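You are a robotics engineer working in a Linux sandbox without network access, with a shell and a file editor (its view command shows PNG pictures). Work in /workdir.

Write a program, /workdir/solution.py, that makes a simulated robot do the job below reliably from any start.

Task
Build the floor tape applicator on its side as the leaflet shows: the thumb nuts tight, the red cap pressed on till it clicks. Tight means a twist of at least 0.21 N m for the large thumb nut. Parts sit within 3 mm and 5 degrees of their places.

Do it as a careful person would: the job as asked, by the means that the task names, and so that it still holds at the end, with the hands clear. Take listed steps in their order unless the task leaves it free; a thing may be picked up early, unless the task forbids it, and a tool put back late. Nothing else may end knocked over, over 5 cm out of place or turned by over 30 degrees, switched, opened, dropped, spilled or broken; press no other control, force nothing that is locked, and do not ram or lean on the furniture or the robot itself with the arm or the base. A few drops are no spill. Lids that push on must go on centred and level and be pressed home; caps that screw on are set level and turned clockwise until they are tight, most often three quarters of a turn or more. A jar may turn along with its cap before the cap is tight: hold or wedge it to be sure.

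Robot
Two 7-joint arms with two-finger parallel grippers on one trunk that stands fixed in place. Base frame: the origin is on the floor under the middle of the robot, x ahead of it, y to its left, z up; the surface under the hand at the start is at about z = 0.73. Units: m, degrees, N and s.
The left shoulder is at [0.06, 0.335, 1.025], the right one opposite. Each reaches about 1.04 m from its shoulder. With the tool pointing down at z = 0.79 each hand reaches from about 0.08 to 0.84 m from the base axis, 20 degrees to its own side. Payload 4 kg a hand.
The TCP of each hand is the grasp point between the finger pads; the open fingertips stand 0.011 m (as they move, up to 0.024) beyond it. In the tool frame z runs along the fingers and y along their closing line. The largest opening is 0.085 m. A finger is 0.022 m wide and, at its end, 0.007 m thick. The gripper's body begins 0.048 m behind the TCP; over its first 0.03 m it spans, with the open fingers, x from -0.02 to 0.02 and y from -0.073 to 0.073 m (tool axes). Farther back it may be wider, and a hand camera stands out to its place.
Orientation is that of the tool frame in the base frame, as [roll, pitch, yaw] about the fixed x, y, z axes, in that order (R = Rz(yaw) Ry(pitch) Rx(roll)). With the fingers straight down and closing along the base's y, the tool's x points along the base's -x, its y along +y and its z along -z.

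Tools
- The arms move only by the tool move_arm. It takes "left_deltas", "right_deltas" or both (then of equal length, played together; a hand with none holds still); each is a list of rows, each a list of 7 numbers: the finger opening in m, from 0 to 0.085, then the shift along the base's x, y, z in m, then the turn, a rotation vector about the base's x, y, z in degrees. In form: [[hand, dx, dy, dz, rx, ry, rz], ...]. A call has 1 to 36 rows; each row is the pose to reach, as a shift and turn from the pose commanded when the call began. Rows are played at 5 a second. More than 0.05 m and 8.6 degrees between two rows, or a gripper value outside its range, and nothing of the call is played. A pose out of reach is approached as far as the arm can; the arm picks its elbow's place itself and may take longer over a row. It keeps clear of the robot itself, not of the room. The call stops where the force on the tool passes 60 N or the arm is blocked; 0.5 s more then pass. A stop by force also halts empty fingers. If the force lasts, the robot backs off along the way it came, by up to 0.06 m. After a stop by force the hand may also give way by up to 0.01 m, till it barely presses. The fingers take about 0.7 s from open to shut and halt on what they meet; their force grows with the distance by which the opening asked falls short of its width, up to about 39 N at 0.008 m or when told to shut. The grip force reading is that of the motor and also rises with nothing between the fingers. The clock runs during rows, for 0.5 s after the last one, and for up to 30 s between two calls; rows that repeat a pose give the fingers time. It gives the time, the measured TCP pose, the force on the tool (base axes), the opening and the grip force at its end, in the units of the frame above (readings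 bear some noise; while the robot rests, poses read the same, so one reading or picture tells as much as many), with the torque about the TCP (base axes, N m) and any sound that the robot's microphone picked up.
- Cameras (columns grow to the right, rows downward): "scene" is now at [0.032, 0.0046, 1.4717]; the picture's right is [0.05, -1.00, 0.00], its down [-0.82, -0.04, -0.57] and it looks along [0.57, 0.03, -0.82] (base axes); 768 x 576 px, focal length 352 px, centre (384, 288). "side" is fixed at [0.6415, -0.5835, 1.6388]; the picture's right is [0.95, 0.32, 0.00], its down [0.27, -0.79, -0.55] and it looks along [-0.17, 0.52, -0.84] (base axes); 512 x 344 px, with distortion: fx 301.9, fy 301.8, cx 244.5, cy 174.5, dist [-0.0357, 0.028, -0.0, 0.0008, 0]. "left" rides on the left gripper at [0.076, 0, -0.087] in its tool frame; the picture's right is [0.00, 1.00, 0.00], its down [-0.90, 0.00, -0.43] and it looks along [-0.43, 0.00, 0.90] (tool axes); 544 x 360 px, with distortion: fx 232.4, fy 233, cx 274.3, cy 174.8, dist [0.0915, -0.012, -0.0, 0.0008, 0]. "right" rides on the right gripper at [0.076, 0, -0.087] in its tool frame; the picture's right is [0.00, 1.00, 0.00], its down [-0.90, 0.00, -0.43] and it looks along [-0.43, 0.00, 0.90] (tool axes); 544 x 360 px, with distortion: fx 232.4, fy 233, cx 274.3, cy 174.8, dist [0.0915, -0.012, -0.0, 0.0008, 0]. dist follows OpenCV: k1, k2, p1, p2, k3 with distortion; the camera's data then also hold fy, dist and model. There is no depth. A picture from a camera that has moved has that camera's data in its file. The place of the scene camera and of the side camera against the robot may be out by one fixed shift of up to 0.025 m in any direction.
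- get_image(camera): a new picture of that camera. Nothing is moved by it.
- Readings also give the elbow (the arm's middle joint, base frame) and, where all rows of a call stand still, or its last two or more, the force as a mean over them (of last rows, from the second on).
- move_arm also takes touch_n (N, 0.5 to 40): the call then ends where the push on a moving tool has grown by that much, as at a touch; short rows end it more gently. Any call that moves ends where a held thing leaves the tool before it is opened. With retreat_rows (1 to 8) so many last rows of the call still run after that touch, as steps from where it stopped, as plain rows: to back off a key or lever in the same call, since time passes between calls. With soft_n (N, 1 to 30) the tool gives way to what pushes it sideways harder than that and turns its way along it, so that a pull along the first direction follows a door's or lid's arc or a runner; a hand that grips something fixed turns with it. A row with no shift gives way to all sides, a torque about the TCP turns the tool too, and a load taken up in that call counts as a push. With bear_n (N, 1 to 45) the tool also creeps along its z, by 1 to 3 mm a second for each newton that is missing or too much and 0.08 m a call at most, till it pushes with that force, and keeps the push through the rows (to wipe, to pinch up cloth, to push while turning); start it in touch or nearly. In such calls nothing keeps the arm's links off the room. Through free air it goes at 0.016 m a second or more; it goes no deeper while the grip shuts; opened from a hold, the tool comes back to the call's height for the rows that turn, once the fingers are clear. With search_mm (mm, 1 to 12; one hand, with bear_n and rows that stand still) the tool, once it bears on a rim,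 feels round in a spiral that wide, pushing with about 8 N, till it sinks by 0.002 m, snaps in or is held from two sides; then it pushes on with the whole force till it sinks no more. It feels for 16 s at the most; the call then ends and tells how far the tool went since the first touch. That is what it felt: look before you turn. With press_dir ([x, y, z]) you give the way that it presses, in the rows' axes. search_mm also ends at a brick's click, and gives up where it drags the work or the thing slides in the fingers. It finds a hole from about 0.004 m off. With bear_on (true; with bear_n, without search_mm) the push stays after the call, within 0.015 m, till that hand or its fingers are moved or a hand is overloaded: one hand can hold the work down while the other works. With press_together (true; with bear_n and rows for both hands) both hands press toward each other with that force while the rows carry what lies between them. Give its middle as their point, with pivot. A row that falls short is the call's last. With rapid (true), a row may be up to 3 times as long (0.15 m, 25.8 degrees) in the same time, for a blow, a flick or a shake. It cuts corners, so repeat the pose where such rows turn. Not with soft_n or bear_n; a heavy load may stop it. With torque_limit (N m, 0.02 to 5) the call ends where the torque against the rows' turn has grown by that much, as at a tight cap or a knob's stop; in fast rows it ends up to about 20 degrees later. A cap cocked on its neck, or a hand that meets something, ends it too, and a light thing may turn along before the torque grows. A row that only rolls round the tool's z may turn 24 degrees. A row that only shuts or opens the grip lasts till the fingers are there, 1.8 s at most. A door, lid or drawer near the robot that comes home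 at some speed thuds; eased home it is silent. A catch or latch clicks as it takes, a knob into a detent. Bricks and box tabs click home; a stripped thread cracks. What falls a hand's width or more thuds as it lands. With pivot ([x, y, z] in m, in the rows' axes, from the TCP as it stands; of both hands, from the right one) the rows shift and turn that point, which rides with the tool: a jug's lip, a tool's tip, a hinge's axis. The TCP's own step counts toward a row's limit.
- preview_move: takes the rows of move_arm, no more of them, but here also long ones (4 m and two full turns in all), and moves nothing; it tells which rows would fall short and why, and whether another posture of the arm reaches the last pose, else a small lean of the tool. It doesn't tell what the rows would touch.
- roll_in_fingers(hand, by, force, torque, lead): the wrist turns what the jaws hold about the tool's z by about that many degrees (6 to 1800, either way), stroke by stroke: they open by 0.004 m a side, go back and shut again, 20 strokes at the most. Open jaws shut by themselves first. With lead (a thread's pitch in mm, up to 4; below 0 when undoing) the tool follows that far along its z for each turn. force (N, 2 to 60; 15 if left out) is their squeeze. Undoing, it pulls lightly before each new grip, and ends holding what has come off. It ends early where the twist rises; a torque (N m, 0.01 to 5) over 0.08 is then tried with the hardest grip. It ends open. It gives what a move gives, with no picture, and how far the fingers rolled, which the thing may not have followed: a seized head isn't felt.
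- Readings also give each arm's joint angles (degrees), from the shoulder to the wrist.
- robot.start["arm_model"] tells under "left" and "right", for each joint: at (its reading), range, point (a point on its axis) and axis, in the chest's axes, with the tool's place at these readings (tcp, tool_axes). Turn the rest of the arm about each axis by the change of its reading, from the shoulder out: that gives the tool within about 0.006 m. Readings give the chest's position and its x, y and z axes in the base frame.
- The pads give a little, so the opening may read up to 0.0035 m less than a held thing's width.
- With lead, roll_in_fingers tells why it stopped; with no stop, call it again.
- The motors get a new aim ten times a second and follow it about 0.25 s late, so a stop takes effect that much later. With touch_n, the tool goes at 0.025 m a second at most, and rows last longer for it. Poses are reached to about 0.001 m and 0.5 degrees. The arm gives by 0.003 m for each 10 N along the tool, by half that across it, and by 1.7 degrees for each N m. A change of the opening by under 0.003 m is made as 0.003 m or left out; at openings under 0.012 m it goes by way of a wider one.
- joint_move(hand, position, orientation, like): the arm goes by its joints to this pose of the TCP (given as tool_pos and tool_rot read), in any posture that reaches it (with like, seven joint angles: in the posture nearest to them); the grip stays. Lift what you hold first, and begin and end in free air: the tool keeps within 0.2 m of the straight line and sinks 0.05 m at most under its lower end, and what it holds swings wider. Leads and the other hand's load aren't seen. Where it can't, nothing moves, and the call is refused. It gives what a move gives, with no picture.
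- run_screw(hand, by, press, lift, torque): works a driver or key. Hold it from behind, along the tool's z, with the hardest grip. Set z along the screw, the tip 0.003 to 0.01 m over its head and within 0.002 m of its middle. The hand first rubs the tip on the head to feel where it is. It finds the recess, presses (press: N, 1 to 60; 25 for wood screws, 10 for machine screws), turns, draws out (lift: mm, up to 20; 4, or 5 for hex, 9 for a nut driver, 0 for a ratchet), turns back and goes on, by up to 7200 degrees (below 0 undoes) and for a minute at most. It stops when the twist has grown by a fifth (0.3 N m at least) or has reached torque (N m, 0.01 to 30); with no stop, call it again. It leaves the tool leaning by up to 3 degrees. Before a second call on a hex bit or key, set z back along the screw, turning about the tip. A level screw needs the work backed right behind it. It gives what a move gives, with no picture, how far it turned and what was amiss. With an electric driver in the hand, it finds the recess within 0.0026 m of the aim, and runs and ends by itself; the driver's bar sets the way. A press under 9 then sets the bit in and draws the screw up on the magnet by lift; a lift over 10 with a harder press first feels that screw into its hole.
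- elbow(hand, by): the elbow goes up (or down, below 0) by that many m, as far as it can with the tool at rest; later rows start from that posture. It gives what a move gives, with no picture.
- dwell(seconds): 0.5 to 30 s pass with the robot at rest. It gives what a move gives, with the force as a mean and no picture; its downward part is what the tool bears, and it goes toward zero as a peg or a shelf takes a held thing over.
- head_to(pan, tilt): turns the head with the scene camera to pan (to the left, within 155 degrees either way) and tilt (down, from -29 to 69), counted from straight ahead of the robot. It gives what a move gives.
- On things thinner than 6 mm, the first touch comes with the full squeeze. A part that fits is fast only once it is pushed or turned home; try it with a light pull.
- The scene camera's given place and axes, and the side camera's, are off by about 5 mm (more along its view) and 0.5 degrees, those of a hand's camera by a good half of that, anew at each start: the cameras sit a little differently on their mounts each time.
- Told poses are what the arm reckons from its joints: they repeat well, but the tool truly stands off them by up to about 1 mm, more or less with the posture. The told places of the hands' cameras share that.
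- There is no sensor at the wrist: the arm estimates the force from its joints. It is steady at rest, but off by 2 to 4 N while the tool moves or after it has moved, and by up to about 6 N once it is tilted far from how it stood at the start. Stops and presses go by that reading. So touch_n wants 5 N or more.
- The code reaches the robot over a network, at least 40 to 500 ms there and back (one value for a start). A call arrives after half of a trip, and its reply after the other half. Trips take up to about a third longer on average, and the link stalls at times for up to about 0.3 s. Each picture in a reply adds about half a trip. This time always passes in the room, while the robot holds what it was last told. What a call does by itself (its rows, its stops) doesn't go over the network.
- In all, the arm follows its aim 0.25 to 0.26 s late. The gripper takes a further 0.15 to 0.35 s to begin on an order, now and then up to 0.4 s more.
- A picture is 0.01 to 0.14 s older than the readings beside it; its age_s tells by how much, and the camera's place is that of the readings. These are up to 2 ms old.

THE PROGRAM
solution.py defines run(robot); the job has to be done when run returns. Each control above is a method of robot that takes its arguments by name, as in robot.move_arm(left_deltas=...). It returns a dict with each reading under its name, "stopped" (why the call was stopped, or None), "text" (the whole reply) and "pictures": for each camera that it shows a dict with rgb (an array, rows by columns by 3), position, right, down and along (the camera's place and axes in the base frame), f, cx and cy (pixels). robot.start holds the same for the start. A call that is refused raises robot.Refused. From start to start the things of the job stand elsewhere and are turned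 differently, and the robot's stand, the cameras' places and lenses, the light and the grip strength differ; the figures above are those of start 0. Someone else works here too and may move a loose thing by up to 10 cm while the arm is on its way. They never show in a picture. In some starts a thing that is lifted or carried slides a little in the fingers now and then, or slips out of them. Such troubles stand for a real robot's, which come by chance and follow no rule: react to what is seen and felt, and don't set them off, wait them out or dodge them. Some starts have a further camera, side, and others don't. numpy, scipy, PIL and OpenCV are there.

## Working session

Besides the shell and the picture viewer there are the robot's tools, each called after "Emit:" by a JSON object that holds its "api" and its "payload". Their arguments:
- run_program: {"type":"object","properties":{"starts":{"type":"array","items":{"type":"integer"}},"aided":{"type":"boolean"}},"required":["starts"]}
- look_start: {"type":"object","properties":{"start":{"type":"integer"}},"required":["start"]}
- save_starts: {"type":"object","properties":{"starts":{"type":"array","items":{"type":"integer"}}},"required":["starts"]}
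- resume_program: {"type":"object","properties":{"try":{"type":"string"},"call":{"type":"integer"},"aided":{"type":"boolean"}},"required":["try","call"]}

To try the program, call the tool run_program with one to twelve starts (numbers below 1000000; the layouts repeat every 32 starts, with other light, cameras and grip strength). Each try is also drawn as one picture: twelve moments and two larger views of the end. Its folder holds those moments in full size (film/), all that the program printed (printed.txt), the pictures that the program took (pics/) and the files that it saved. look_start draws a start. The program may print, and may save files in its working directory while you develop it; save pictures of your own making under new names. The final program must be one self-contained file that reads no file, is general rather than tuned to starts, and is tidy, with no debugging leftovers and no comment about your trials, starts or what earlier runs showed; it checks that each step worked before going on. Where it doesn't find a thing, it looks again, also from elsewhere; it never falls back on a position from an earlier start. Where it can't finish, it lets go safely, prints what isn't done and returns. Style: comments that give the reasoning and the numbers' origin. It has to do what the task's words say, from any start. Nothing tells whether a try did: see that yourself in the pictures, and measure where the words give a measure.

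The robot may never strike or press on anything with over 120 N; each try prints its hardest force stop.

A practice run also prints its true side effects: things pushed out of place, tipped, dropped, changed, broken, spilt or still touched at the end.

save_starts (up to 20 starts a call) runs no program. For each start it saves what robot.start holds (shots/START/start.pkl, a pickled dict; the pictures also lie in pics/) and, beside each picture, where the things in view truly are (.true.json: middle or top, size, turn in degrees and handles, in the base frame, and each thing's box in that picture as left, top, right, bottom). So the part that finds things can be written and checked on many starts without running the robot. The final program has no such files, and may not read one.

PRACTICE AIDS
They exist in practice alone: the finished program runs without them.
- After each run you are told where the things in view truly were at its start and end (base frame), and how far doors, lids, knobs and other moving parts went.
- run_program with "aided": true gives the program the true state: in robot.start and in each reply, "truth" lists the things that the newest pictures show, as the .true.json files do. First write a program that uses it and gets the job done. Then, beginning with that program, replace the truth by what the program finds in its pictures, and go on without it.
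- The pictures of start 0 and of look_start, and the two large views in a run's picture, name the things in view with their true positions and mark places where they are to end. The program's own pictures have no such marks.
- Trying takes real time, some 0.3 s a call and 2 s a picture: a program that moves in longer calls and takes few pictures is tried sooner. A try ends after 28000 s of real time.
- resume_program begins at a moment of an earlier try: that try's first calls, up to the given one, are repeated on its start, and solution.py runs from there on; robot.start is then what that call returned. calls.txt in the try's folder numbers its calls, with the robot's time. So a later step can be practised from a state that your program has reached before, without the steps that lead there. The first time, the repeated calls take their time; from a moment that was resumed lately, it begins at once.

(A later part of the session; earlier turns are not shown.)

View /workdir/m1.png

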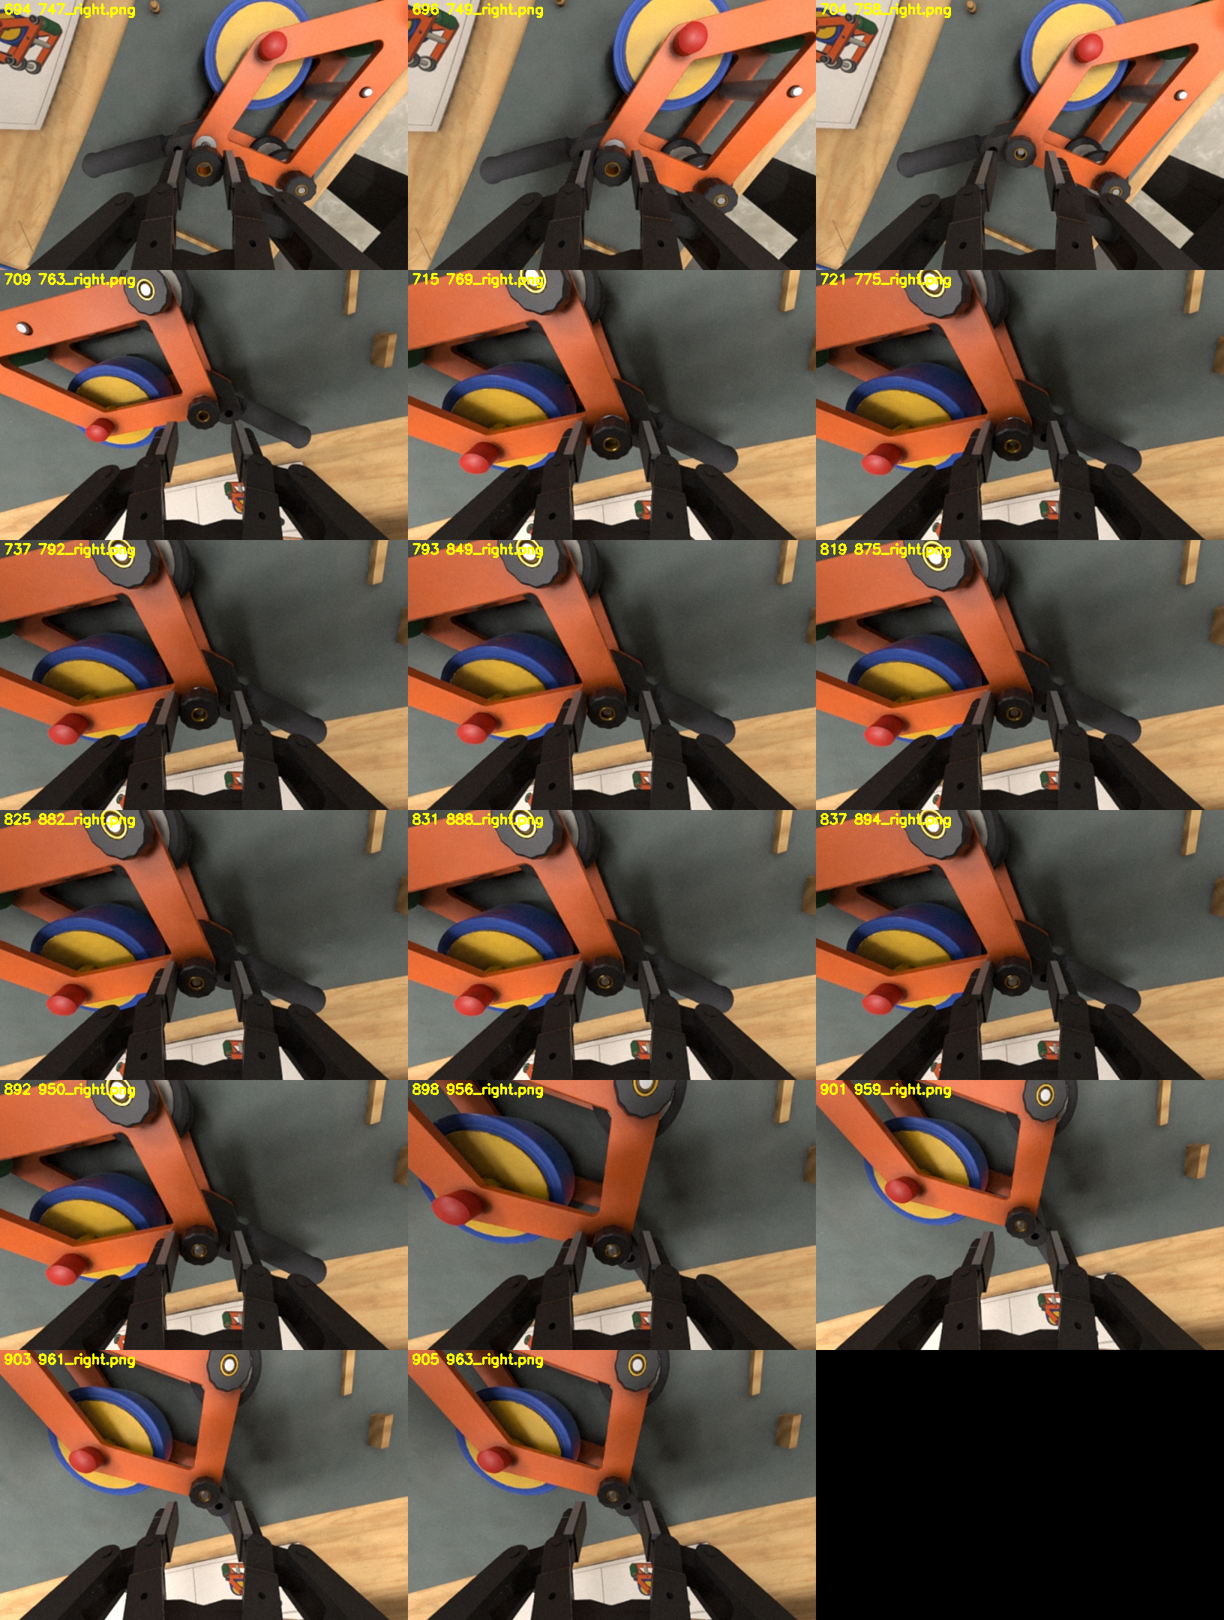

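View /workdir/m2.png

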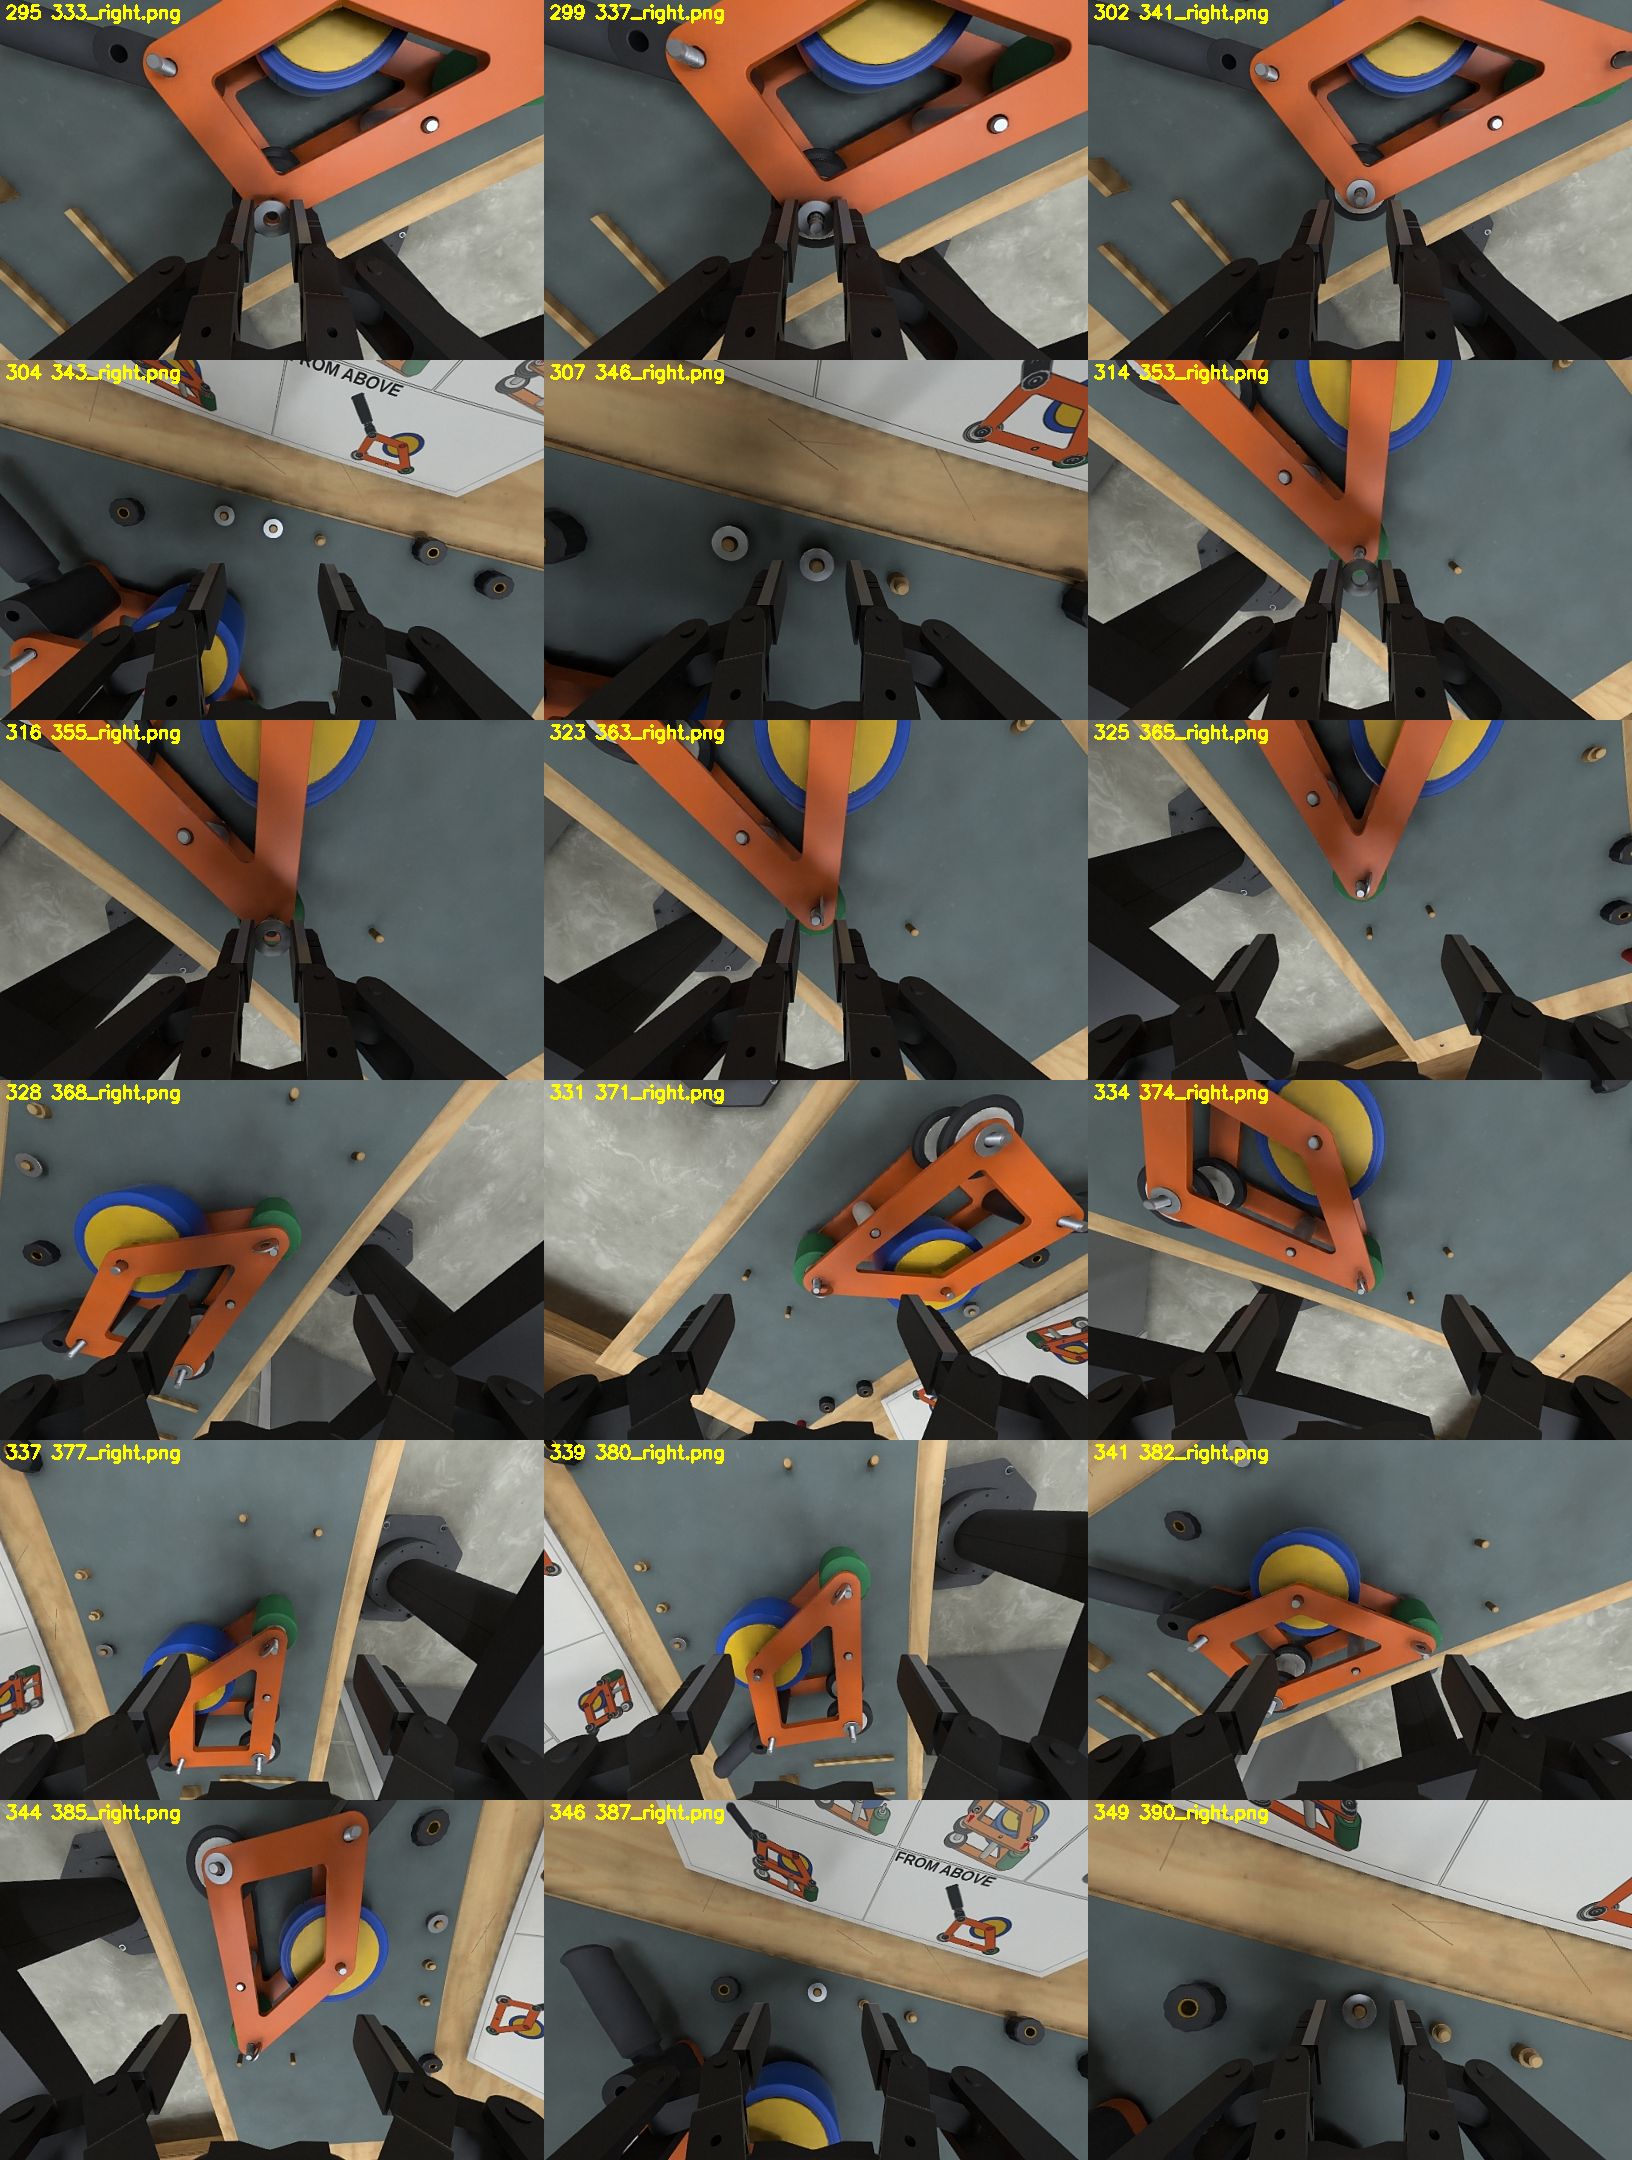

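View /workdir/m3.png

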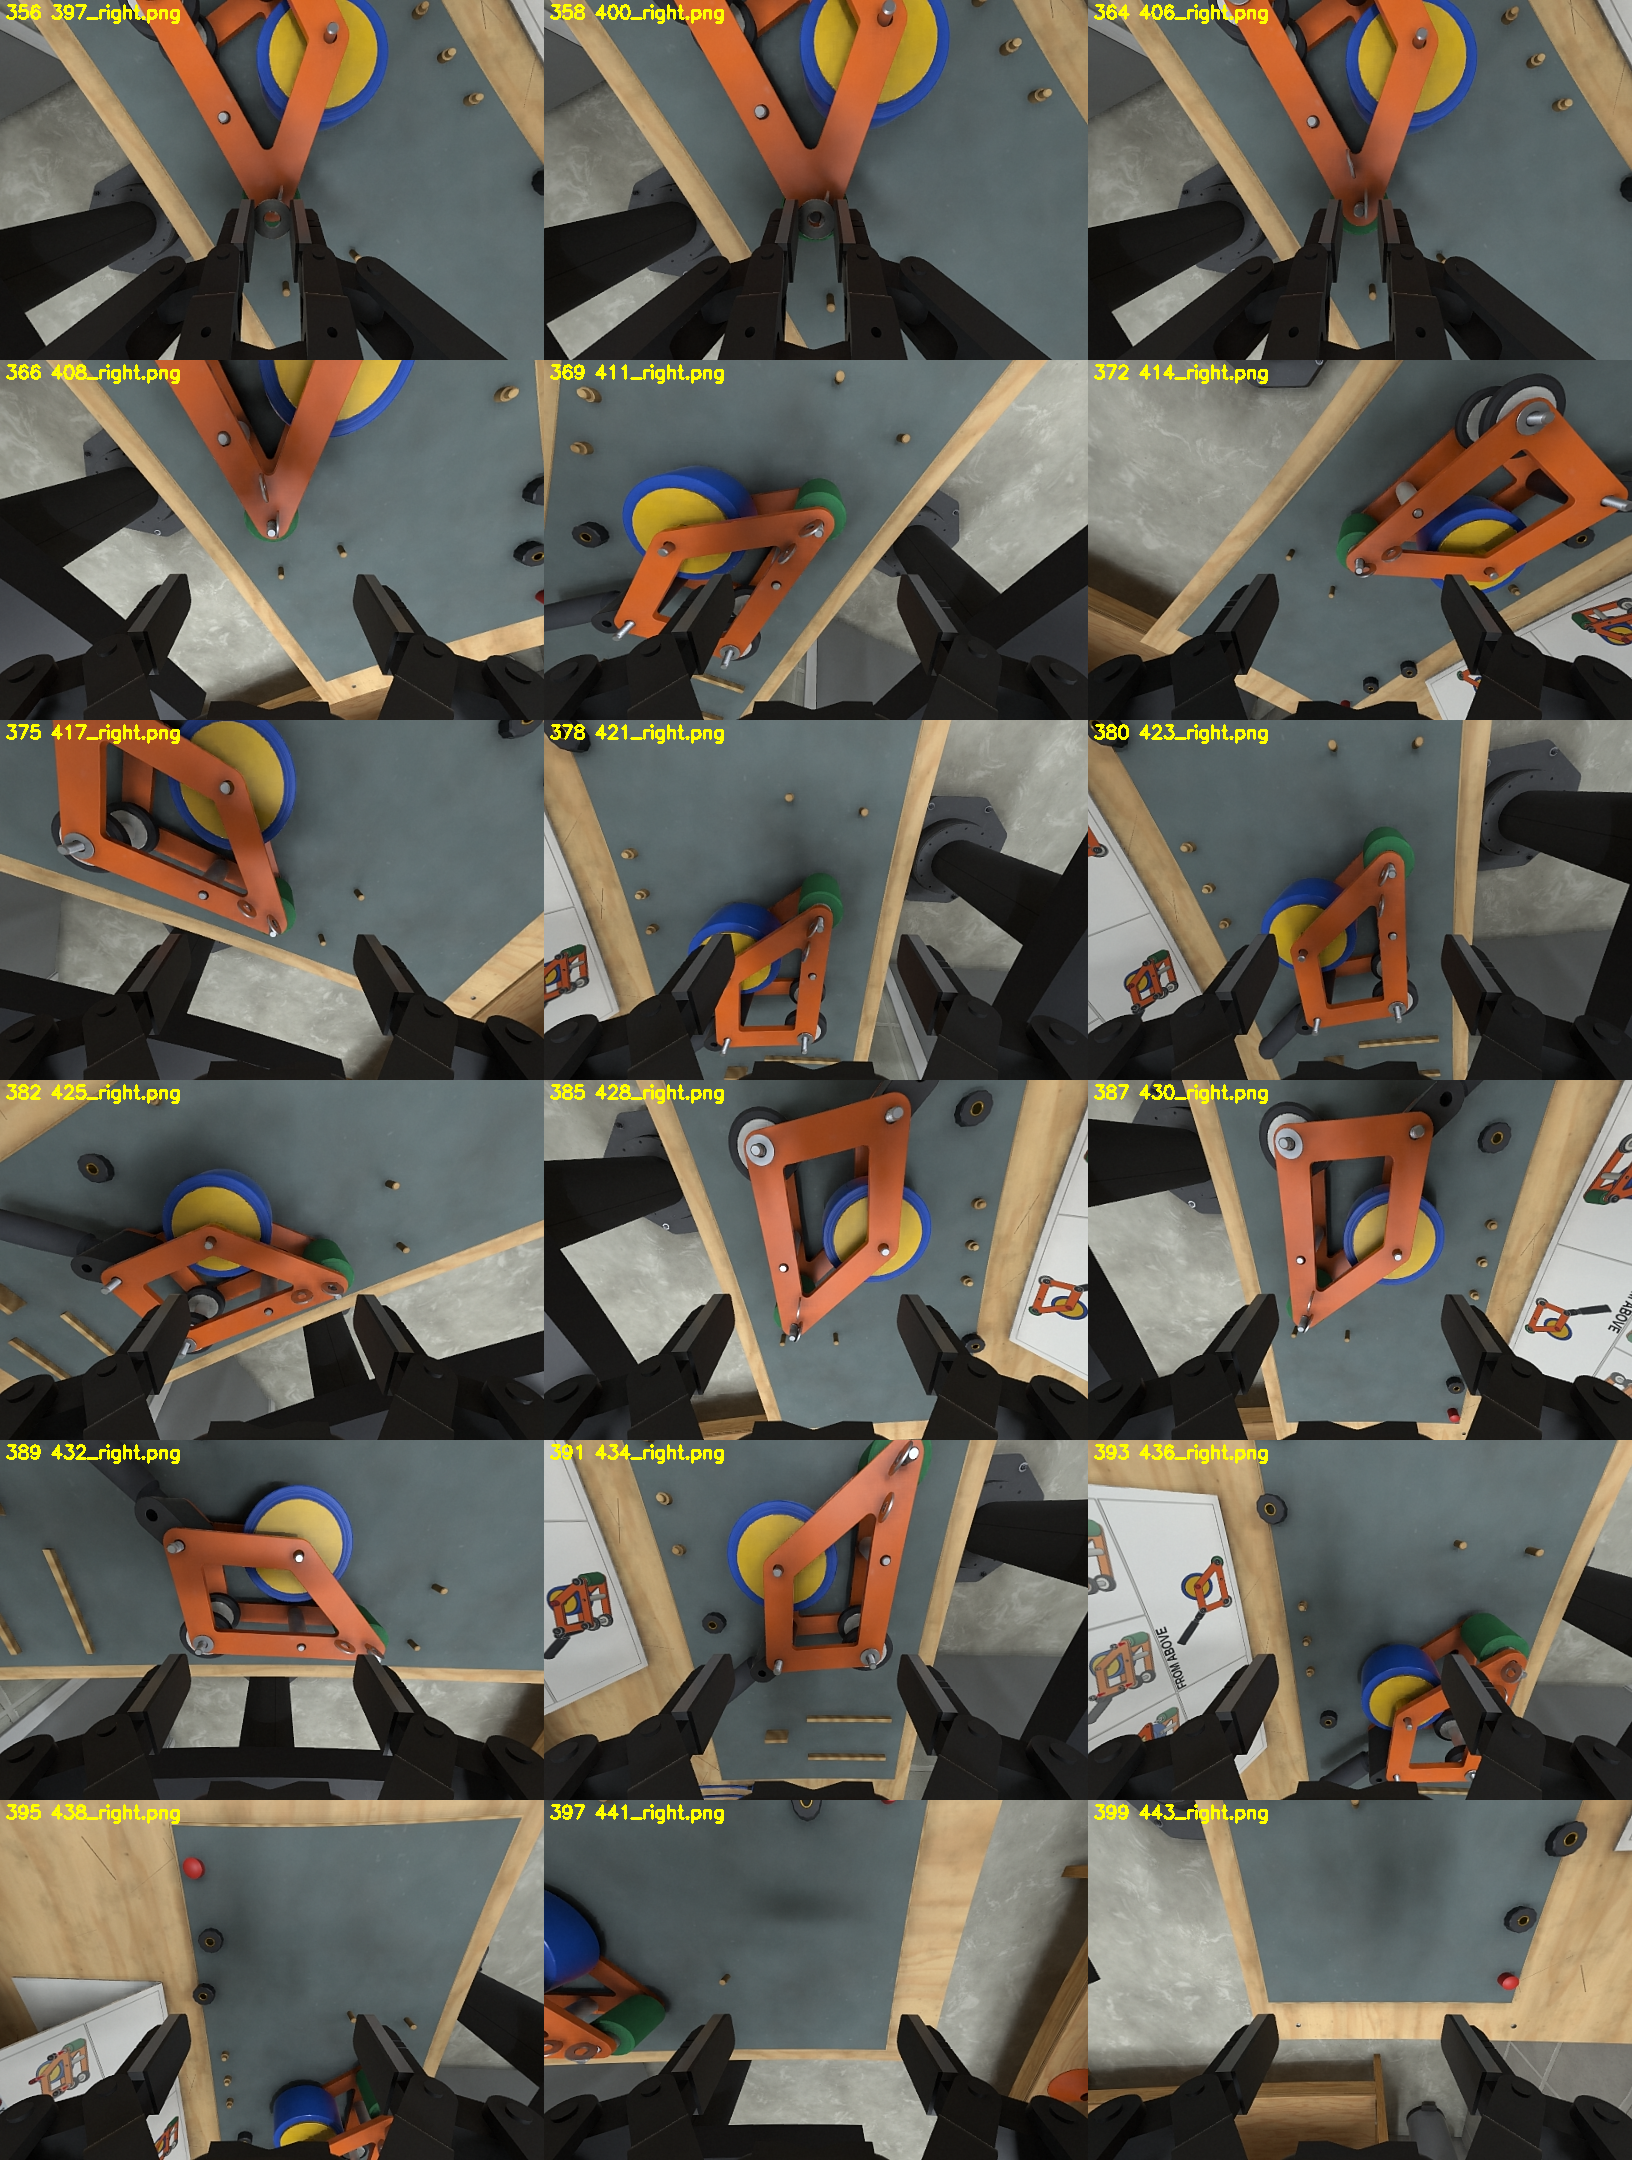

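```bash
cd /workdir; (OMP_NUM_THREADS=1 timeout 300 python3 replay.py 044_start151 317 > r151.txt 2>&1 &) ; awk '{print $1,$2,$4}' runs/044_start151/calls.txt | sed -n 290,366p | awk '{if($3!=p){printf "%s%s %s(%.1f)",($3=="get_image"?"\n":" "),$1,substr($3,1,3),$2-t; p=$3} else printf " %.1f",$2-t; t=$2}'; echo; sed -n 272,442p src/g_job.py; grep -n "def track" -A32 src/*.py | cut -d- -f3-; grep -n "^def find_base" -A28 src/*.py | cut -d- -f3-
```

```text
 290 mov(484.6) 2.0 3.0
293 get(0.1) 294 mov(2.1)
295 get(0.1) 296 mov(1.4) 2.8 1.6
299 get(0.2) 300 mov(1.5) 1.6
302 get(0.1) 303 mov(4.0)
304 get(0.1) 305 mov(1.8) 1.8
307 get(0.1) 308 mov(1.0) 1.2 1.6 1.4 2.0 2.3
314 get(0.1) 315 mov(2.0)
316 get(0.1) 317 mov(1.4) 2.8 0.9 1.9 1.5 1.4
323 get(0.1) 324 mov(2.1)
325 get(0.1) 326 mov(2.8) 2.4
328 get(0.1) 329 mov(4.0) 3.4
331 get(0.1) 332 mov(2.5) 2.2
334 get(0.1) 335 mov(2.5) 2.2
337 get(0.1) 338 mov(3.2)
339 get(0.1) 340 mov(3.1)
341 get(0.1) 342 mov(2.5) 2.2
344 get(0.1) 345 mov(6.7)
346 get(0.1) 347 mov(2.0) 1.8
349 get(0.2) 350 mov(1.1) 1.4 1.4 1.4 2.0 2.8
356 get(0.1) 357 mov(2.0)
358 get(0.1) 359 mov(1.5) 2.3 3.7 1.4 1.4
364 get(0.1) 365 mov(2.2)
366 get(0.1)
        over = plan.body.surface()[:, 2].max() + 0.012 - hand_corners(p, R, width)[:, 2].min()
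        self.forget(plan.part)
        if length((p - bench.base.middle)[:2]) < 0.2:
            arm.go(p + up * (arm.p[2] - p[2]), R, opening)  # among the studs it has to come straight down
        arm.go(p + over * up, R, opening, step=0.03)
        refused.append((p, R))  # until the grip has worked
        close, spot = arm.look(), np.array(plan.grip.point) * MM
        for views in ([close], [view, close]):
            body, score = bench.measure(plan.body, views, bench.bodies())
            moved = length(body.point(spot) - plan.body.point(spot)) > 0.007 or body.axis @ plan.body.axis < 0.9
            if moved or score < FOUND - 0.2:  # the hand's shadow dulls the colours, so less is asked of this picture
                raise Trouble(f"the {name} isn't where it was")
        flat = self.planner.lies_flat(plan.part)
        if flat:
            body = body.moved(0, turn(swing(body.axis, plan.body.axis)))
        p, R = hand_for(body, self.planner.hold(body, plan.grip, plan.pitch, flat)[0])
        arm.go(p + (over - 0.008) * up, R)
        if arm.go(p + flat * 0.001 * UP, step=0.004, touch_n=8) and not flat:
            if arm.p[2] - p[2] > 0.002:
                raise Trouble(f"a finger met something beside the {name}")
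            arm.go(p + 0.001 * up)
        if flat:
            arm.send([(arm.p, arm.R)] * 8, bear_n=10, press_dir=[0, 0, -1])
            arm.opening = 0.0
            shut_at = arm.bear([(arm.p, arm.R)] * 7, 10)
            body = body.moved((shut_at[2] - p[2]) * UP)  # the touch tells its height better than the pictures
        else:
            arm.grip(0.0)
            shut_at = arm.p
        gap = float(arm.read("finger_gap"))
        if not width - 0.005 < gap < width + 0.003:  # the pads give by up to 3.5 mm
            arm.grip(max(opening, min(gap + 0.006, FULL_OPEN)))
            raise Trouble(f"the fingers shut to {gap / MM:.0f} mm on the {name}")
        refused.pop()
        self.held = self.gripped = in_hand(body, shut_at, arm.R)
        self.grip, self.width, self.taken_from, self.lost_at = plan.grip, width, body, None
        arm.go(arm.p + 0.012 * UP, step=0.004)

    def holding(self):
        return self.held is not None and abs(self.arm.read("finger_gap") - self.width) < 0.006

    def check_hold(self):
        if not self.holding():
            raise Trouble(f"the {self.held.shape.name} has slipped out")

    def part_in_hand(self):
        return from_hand(self.held, self.arm.p, self.arm.R)

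    def measure_held(self, view):
        """Fits the part in the fingers. The pads fix it across their faces; along them it may have slid or turned."""
        arm, body, grip = self.arm, self.part_in_hand(), self.grip
        self.check_hold()
        # The tape roll and the side frame are held beside their weight, and droop.
        droop, twist = (4 if body.shape in (TAPE, FRAME) else 0.7), 1.5 * (body.shape in (HANDLE, FRAME))
        pivot = body.point(np.array(grip.point) * MM)
        mask = view.unexplained(self.bench.bodies(), body)

        def judged(guess, slack, doubt):
            guess, edges = fit([view], guess, slack, axes=arm.R, about=pivot)
            on_pads = ((guess.point(grip_line(grip)) - arm.p) @ arm.R[:, 2]).min() < fingertip(self.width) + MM
            return guess, (edges + likeness([view], [mask], guess)[0]) * on_pads - doubt

        # One picture tells distance poorly. So the part is taken to sit as it was gripped or last seen, unless it fits
        # clearly better when slid the way that its weight pulls, or far better when moved in any other way.
        fits = [judged(guess, (1.5, 0.5, 0.3, droop, 1, twist), doubt)
                for guess, doubt in ((body, 0), (from_hand(self.gripped, arm.p, arm.R), 0.1))]
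        for sideways, doubt in ((0, 0.15), (12, 0.4)):
            shifts = grid(range(-sideways, sideways + 1, 2), [0], range(-6, 17, 2)).reshape(-1, 3) * MM @ arm.R.T
            guesses = []
            for angle in range(-48, 49, 8):
                turned = body.moved(0, turn(angle * arm.R[:, 1]), pivot)
                scores = likeness([view], [mask], turned, shifts) - 3 * length(shifts)
                guesses.append((scores.max() - abs(angle) / 800, angle, turned.moved(shifts[scores.argmax()])))
            for _, angle, guess in [(0, 0, body)] + sorted(guesses, key=lambda guess: -guess[0])[:3]:
                fits.append(judged(guess, (0.3 + sideways / 3, 0.5, 4, droop, 8, twist), doubt + abs(angle) / 250))
        if body.shape is HANDLE:
            # Dark all over, it has much the same colours at any tilt. Its edges tell the tilt, but only from close by.
            gripped, guesses = from_hand(self.gripped, arm.p, arm.R), []
            shifts = grid(range(-14, 15), [0], range(-8, 17)).reshape(-1, 3) * MM @ arm.R.T
            for angle in range(-100, 101, 2):
                turned = gripped.moved(0, turn(angle * arm.R[:, 1]), gripped.point(np.array(grip.point) * MM))
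                scores = crispness(view, turned, shifts)
                guesses.append((scores.max(), turned.moved(shifts[scores.argmax()])))
            for _, guess in sorted(guesses, key=lambda guess: -guess[0])[:8]:
                fits.append(judged(guess, (2, 0.5, 3, droop, 3, twist), 0.15))
        best, score = max(fits, key=lambda result: result[1])
        self.held = in_hand(best if score > 0.6 else fits[0][0], arm.p, arm.R)
        return score

    def lower(self, goal, height, step, force):
        """Takes the held part down to so far above the goal. Returns how far above that a touch stopped it, or None."""
        p, R = hand_for(goal, self.held)
        touched = self.arm.go(p + height * UP, R, step=step, touch_n=force)
        self.check_hold()
        return self.arm.p[2] - p[2] - height if touched else None

    def lower_home(self, goal):
        """Down to the goal, or as near as the hand gets, by feel over the last 4 mm. Returns whether it got there."""
        drop = self.planner.release_height(goal, self.held, self.width)
        if self.part_in_hand().p[2] - goal.p[2] < drop + 0.006 or self.lower(goal, drop + 0.004, 0.005, 10) is None:
            self.lower(goal, drop or -0.0015, 0.001, 6)
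        return self.part_in_hand().p[2] - goal.p[2] < drop + 0.0045

    def let_go(self):
        self.lost_at, self.held = self.part_in_hand().middle, None
        self.arm.grip(min(self.width + 0.008, FULL_OPEN))

    def feel_down(self, p, R):
        """Lowers the hand to a pose, unless two touches in a row show that its load rests on something."""
        arm, height = self.arm, np.inf
        while arm.p[2] < height - 0.005:
            height = arm.p[2]
            if not arm.go(p, R, step=0.005, touch_n=8):
                return True
        return False

    def set_down(self, goal):
        p, R = hand_for(goal, self.held)
        self.travel(self.arm, p, R)
        if not self.feel_down(p + 0.03 * UP, R):
            self.let_go()
            raise Trouble(f"the {goal.shape.name} came to rest sooner than expected")
        self.measure_held(self.arm.look())
        self.lower_home(goal)
        self.let_go()
        self.bench.loose.append(goal)
        self.lost_at = None
        self.rise()

    # Putting it on ----------------------------------------------------------------------------------------------------

    def aim(self, step, goal):
        """Looks at the part and the rig in one picture, so that the camera's errors cancel. Returns the goal anew."""
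        bench, arm = self.bench, self.arm
        view, before, base = arm.look(), self.held, bench.base
        self.measure_held(view)
        bench.track([view], [self.part_in_hand()])
        goal = bench.base.carry(Body(goal.shape, base.local(goal.p), base.R.T @ goal.R))
        if angle_between(before.axis, self.held.axis) > 6 or length(before.p - self.held.p) > 0.008:
            cost, goal = self.planner.placing(arm, self.held, self.width, [(0, goal)])
            if np.isinf(cost):
                raise Trouble(f"the {step.shape.name} has slid too far in the fingers")
        return goal

    def bring_over(self, step, goal):
        """Brings the part to 3 mm over the stud's end, correcting its aim till a look no longer changes that much.

        Returns the goal as last seen and the height of the stud's end above it.
        """
        arm, close = self.arm, False
        for _ in range(8):
            p, R = hand_for(goal, self.held)
            tip = self.bench.base.p[2] + STUDS[step.stud][2] * MM - goal.p[2]
            if length((p - arm.p)[:2]) > 0.02 or length(turn_vector(R @ arm.R.T)) > 10:
                self.travel(arm, p, R)
                close = False
            elif close and length(p + (tip + 0.006) * UP - arm.p) < 0.004:
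                arm.go(p + (tip + 0.003) * UP, R, step=0.002)
                return goal, tip
            else:
                arm.go(p + (tip + 0.006) * UP, R, step=0.005)
                close = True
            goal = self.aim(step, goal)
        raise Trouble(f"the {step.shape.name} doesn't keep still over its stud")

    def put_on(self, step, goal):
        arm = self.arm
        for _ in range(5):
            goal, tip = self.bring_over(step, goal)
            # The stud's tapered end leads a part in from 1.5 mm beside it. A stop within 3 mm of the end is a miss,
            # and so is any stop of a washer, which is too thin to bind on the stud.
src/e_bench.py:273:    def track(self, views, others=()):
        """Measures the rig anew: it stands loose on the mat and may have been nudged or moved."""
        others = [*others, *(body for body in self.loose if length(body.middle - self.base.middle) < 0.25)]
        # Only parts that sit without play and show clear edges are measured with the base frame.
        riders = [body for body in self.mounted if body.shape not in (TAPE, HANDLE, NUT, CAP, SPACER)]
        others += self.studs() + [self.base.carry(body) for body in self.mounted if body not in riders]
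        base = Body(BASE, at_height(self.base.p, self.mat_z), self.base.R)
        base, score = fit(views, base, (4, 4, 0.3, 0, 0, 2), (6, 3, 1.5), others, riders=riders)
        if score < 0.45:  # in its true place it scores 0.5 to 0.95
            top = base.carry(next((body for body in riders if body.shape is FRAME), Body(BASE, np.zeros(3))))
            cells = cells_round(top.middle + top.shape.height / 2 * UP, 0.25)
            image = overhead(views, "orange", cells, [body for body in self.loose if body.shape is FRAME])
            guess = match_plan(image, cells, top, "orange", range(-45, 46, 2))[0][0]
            anew = fit(views, Body(BASE, at_height(guess.p, self.mat_z), guess.R), (6, 6, 0.3, 0, 0, 3), (8, 5, 3, 1.5),
                       riders=riders)
            base, score = max((base, score), anew, key=lambda result: result[1])
        if score < (0.3 if length(base.middle - self.base.middle) < 0.003 else 0.4):
            raise Trouble("the base frame can't be made out")
        self.base = base
        return score
src/e_bench.py:21:def find_base(views, cells):
    """The base frame, on a mat at the cells' height: of the two orange frames, the one with a lug at L."""
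    model, top = Body(BASE, cells[0, 0]), cells + BASE.height * UP
    image = overhead(views, "orange", top)
    for base, score in match_plan(image, cells, model, "orange", range(0, 360, 3), 8):
        lug = length(top - base.point(np.append(STUDS["L"][:2], 12) * MM)) < 0.008
        if score > 0.33 and lug.any() and image[lug].mean() > 0.5:
            return base
    return None


def largest_patch(mask, cells):
    labels = ndimage.label(ndimage.binary_opening(mask, iterations=3))[0]
    return cells[labels == 1 + np.bincount(labels.ravel(), minlength=2)[1:].argmax()]


def rectangle_round(points):
    centre, size, angle = cv2.minAreaRect(np.float32(points[:, :2]))
    return np.append(centre, 0), spin(angle), (np.array(size) + CELL) / 2


def beyond(rectangle, points):
    """How far points lie outside a rectangle; below zero inside it."""
    centre, axes, half = rectangle
    return (abs((points - centre) @ axes)[..., :2] - half).max(-1)


class Bench:
    """The mat, the leaflet, the rig (the base frame with the parts that are on it) and the loose parts."""
```

```bash
cd /workdir; grep -n "^def fit" -B48 -A62 src/*.py | cut -d- -f3-; cat pl.py | head -40; grep -n "WASHER" src/[a-f]*.py | cut -c1-190
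```

```text
    for other in others:
        # Others are taken a little thicker, to keep off their edges, but not so that they hide what lies on them.
        ahead = rows[:, :3] + 0.004 * unit(view.p - rows[:, :3])
        rows = rows[~other.hides(ahead, view.p, 1.2 * MM)]
    uv = view.project(rows[:, :3])
    normal = unit(view.project(rows[:, :3] + 1e-4 * rows[:, 3:6]) - uv)[:, ::-1] * [1, -1]
    normal *= np.sign(((view.project(rows[:, :3] + 1e-4 * rows[:, 6:9]) - uv) * normal).sum(1))[:, None]
    shown = sample(view.free, uv[:, None] + np.array([-1.5, 1.5])[:, None] * normal[:, None], cv2.INTER_NEAREST).all(1)
    rows, uv, normal = rows[shown], uv[shown], normal[shown]
    if not len(rows):
        return np.zeros((0, 7))
    steps = np.arange(-reach - 2.5, reach + 2.6, 0.25)
    across = uv[:, None] + steps[:, None] * normal[:, None]
    # In grey levels a pixel, from four samples a pixel.
    slope = 4 * ndimage.gaussian_filter1d(sample(view.rgb, across, cv2.INTER_CUBIC), 2.5, axis=1, order=1)
    strength = slope @ [-1, 0.5, 0.5] / 2.5 if plate else length(slope)  # outward from a plate the red falls
    # Shadows make strong edges too. A true outline has the solid's colour inside it only, a true crease the lit face.
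    credit = np.ones(strength.shape)
    for i, s in enumerate(body.shape.solids if not plate else ()):
        if s.colour:
            own = sample(view.colour(s.colour), across[rows[:, 10] == i])
            credit[rows[:, 10] == i] = 0.3 + np.maximum(np.roll(own, 6, 1) - np.roll(own, -6, 1), 0)
    crease = np.isfinite(rows[:, 9]) & (np.cross(rows[:, 6:9], rows[:, 3:6])[:, 2] ** 2 > 0.5)
    credit[crease] = 0.3 + (slope[crease].sum(2) < 0)
    peaks = (strength >= np.roll(strength, 1, 1)) & (strength >= np.roll(strength, -1, 1))
    best = 10 + (peaks * strength * credit)[:, 10:-10].argmax(1)
    before, peak, after = (strength[np.arange(len(best)), best + i] for i in (-1, 0, 1))
    found = (peak > 4) & (peak >= before) & (peak >= after)  # the grain makes slopes of 1 to 3
    offset = steps[best] + 0.125 * (before - after) / np.minimum(before - 2 * peak + after, -1e-6)
    return np.column_stack([rows[:, :3], uv + np.where(found, offset, np.nan)[:, None] * normal, normal])


def edge_errors(views, bodies, reach, others=()):
    """Matches the edges of bodies that move as one. Returns a function that gives the errors in pixels for any place of
    the first body, and the number of points looked for."""
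    matches = [np.vstack([match_edges(view, body, reach, [o for o in (*bodies, *others) if o is not body])
                          for body in bodies]) for view in views]
    wanted = sum(map(len, matches))
    matches = [rows[np.isfinite(rows[:, 3])] for rows in matches]

    def errors(moved):
        return np.concatenate([
            ((view.project(moved.point(bodies[0].local(rows[:, :3]))) - rows[:, 3:5]) * rows[:, 5:]).sum(1)
            for view, rows in zip(views, matches)])

    return errors, wanted


src/d_view.py:177:def fit(views, body, slack, reaches=(4, 2.5, 1.5), others=(), axes=EYE, about=None, riders=()):
    """Moves a body, with the riders that are given in its own axes, until their edges lie on those in the views.

    slack: how far it may be expected to shift along (mm) and turn about (degrees) the given axes; 0 holds it fixed.
    Returns the body and the share of the edge points that lie within 0.7 px of an edge in the picture.
    """
    slack = np.array(slack, float)
    loose = slack > 0
    prior = 1 / slack[loose] ** 2

    def place(x):
        change = np.zeros(6)
        change[loose] = x
        return body.moved(axes @ change[:3] * MM, turn(axes @ change[3:]), about)

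    x = np.zeros(loose.sum())
    for reach in reaches:
        errors_at, wanted = edge_errors(views, [place(x), *map(place(x).carry, riders)], reach, others)
        for _ in range(3):
            # Gauss-Newton steps with Cauchy weights, so that stray edges count little.
            errors = errors_at(place(x))
            slopes = np.column_stack([(errors_at(place(x + d)) - errors) / 0.05 for d in 0.05 * np.eye(len(x))])
            weights = 1 / (1 + (errors / (0.3 * reach)) ** 2)
            x = x - np.linalg.solve(slopes.T @ (weights[:, None] * slopes) + np.diag(prior),
                                    slopes.T @ (weights * errors) + prior * x)
    return place(x), (abs(errors) < 0.7).sum() / max(wanted, 20)


def overhead(views, colour, cells, others=(), sought=None):
    """A colour's mean over the views at a grid of points, nearer views counting more; 0 where none sees the point."""
    total, weight = 0.0, 0.01
    for view in views:
        uv = view.project(cells)
        seen = sample(view.unexplained(others, sought), uv, cv2.INTER_NEAREST) / length(cells - view.p) ** 3
        total, weight = total + seen * sample(view.colour(colour), uv), weight + seen
    return (total / weight).astype(np.float32)


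CELL = 0.002  # of overhead images: two pixels of a hand camera from a quarter of a metre


def cells_round(p, reach):
    """A level grid round a point, reaching so far along x and y."""
    return grid(*(np.arange(c - r, c + r, CELL) for c, r in zip(p, np.broadcast_to(reach, 2))), [p[2]])[:, :, 0]


def match_plan(image, cells, model, colour, yaws, count=1):
    """Slides and turns a body, as it looks from above in this colour, over an overhead image of that colour.

    Returns the best places as (body, score): the image's mean where the body has the colour less its mean round that.
    """
    points = model.point(model.shape.skin[:, :3])[model.lit(colour)] - model.middle
    half = int(model.shape.reach / CELL) + 6
    best, best_yaw = np.full(image.shape, -1.0), np.zeros(image.shape)
    for yaw in yaws:
        plan = np.zeros((2 * half + 1,) * 2, bool)
        plan[tuple(np.round(half + (points @ spin(yaw).T)[:, :2] / CELL).astype(int).T)] = True
        plan = ndimage.binary_closing(plan, np.ones((3, 3)), 1 + (model.shape.reach > 0.03))
        band = ndimage.binary_dilation(plan, iterations=4) & ~plan
        score = cv2.filter2D(image, -1, plan / plan.sum() - band / band.sum(), borderType=cv2.BORDER_CONSTANT)
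        best_yaw[score > best] = yaw
        best = np.maximum(best, score)
    best[best < ndimage.maximum_filter(best, 9)] = 0
from lib import *
from PIL import Image
def piclist(run):
    fs=sorted(f for f in glob.glob(f'/workdir/runs/{run}/pics/*.png') if '/000_' not in f)
    cs=[int(l.split()[0]) for l in open(f'/workdir/runs/{run}/calls.txt') if 'get_image' in l]
    return dict(zip(cs,fs))
def loadpic(f):
    d=json.load(open(f[:-4]+'.json')); d['rgb']=np.array(Image.open(f).convert('RGB')); return d
CAMR=np.array([[0,1,0],[-0.90,0,-0.43],[-0.43,0,0.90]]).T
src/b_shapes.py:172:WASHER = Shape("washer", solid("steel", 10.75, 0, 2), solid(None, 5, 0, 2), step=2.5)
src/e_bench.py:10:SUPPORTS = {WASHER: 0.008, FRAME: 0.008, HANDLE: 0.0}  # how far the supports that these are laid out on raise them
src/e_bench.py:14:         DISC: (0, 155, 180), WHEEL: (0, 90), GUIDE: (0, 90), CAP: (0, 90, 180), WASHER: (0,), NUT: (0, 90),
src/e_bench.py:18:ALIKE_BOTH_WAYS_UP = (TAPE, PRESSURE, HANDLE, WHEEL, GUIDE, NUT, WASHER, SPACER)
src/e_bench.py:102:            if body.shape not in (FRAME, HANDLE, GUIDE, PRESSURE, WASHER):
src/f_plan.py:26:    WASHER: [Grip((0, 0, 1), 4, 21.5, 0, 2)],
src/f_plan.py:143:        return part.shape is WASHER and abs(part.axis[2]) > 0.97 and (
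src/f_plan.py:269:        if part.shape is WASHER:  # the fingers' rounded backs would ride over it, so their narrow sides have to push
src/f_plan.py:347:        if part is not None and part.axis[2] < 0.7 and shape not in (DISC, FRAME, WASHER):
```

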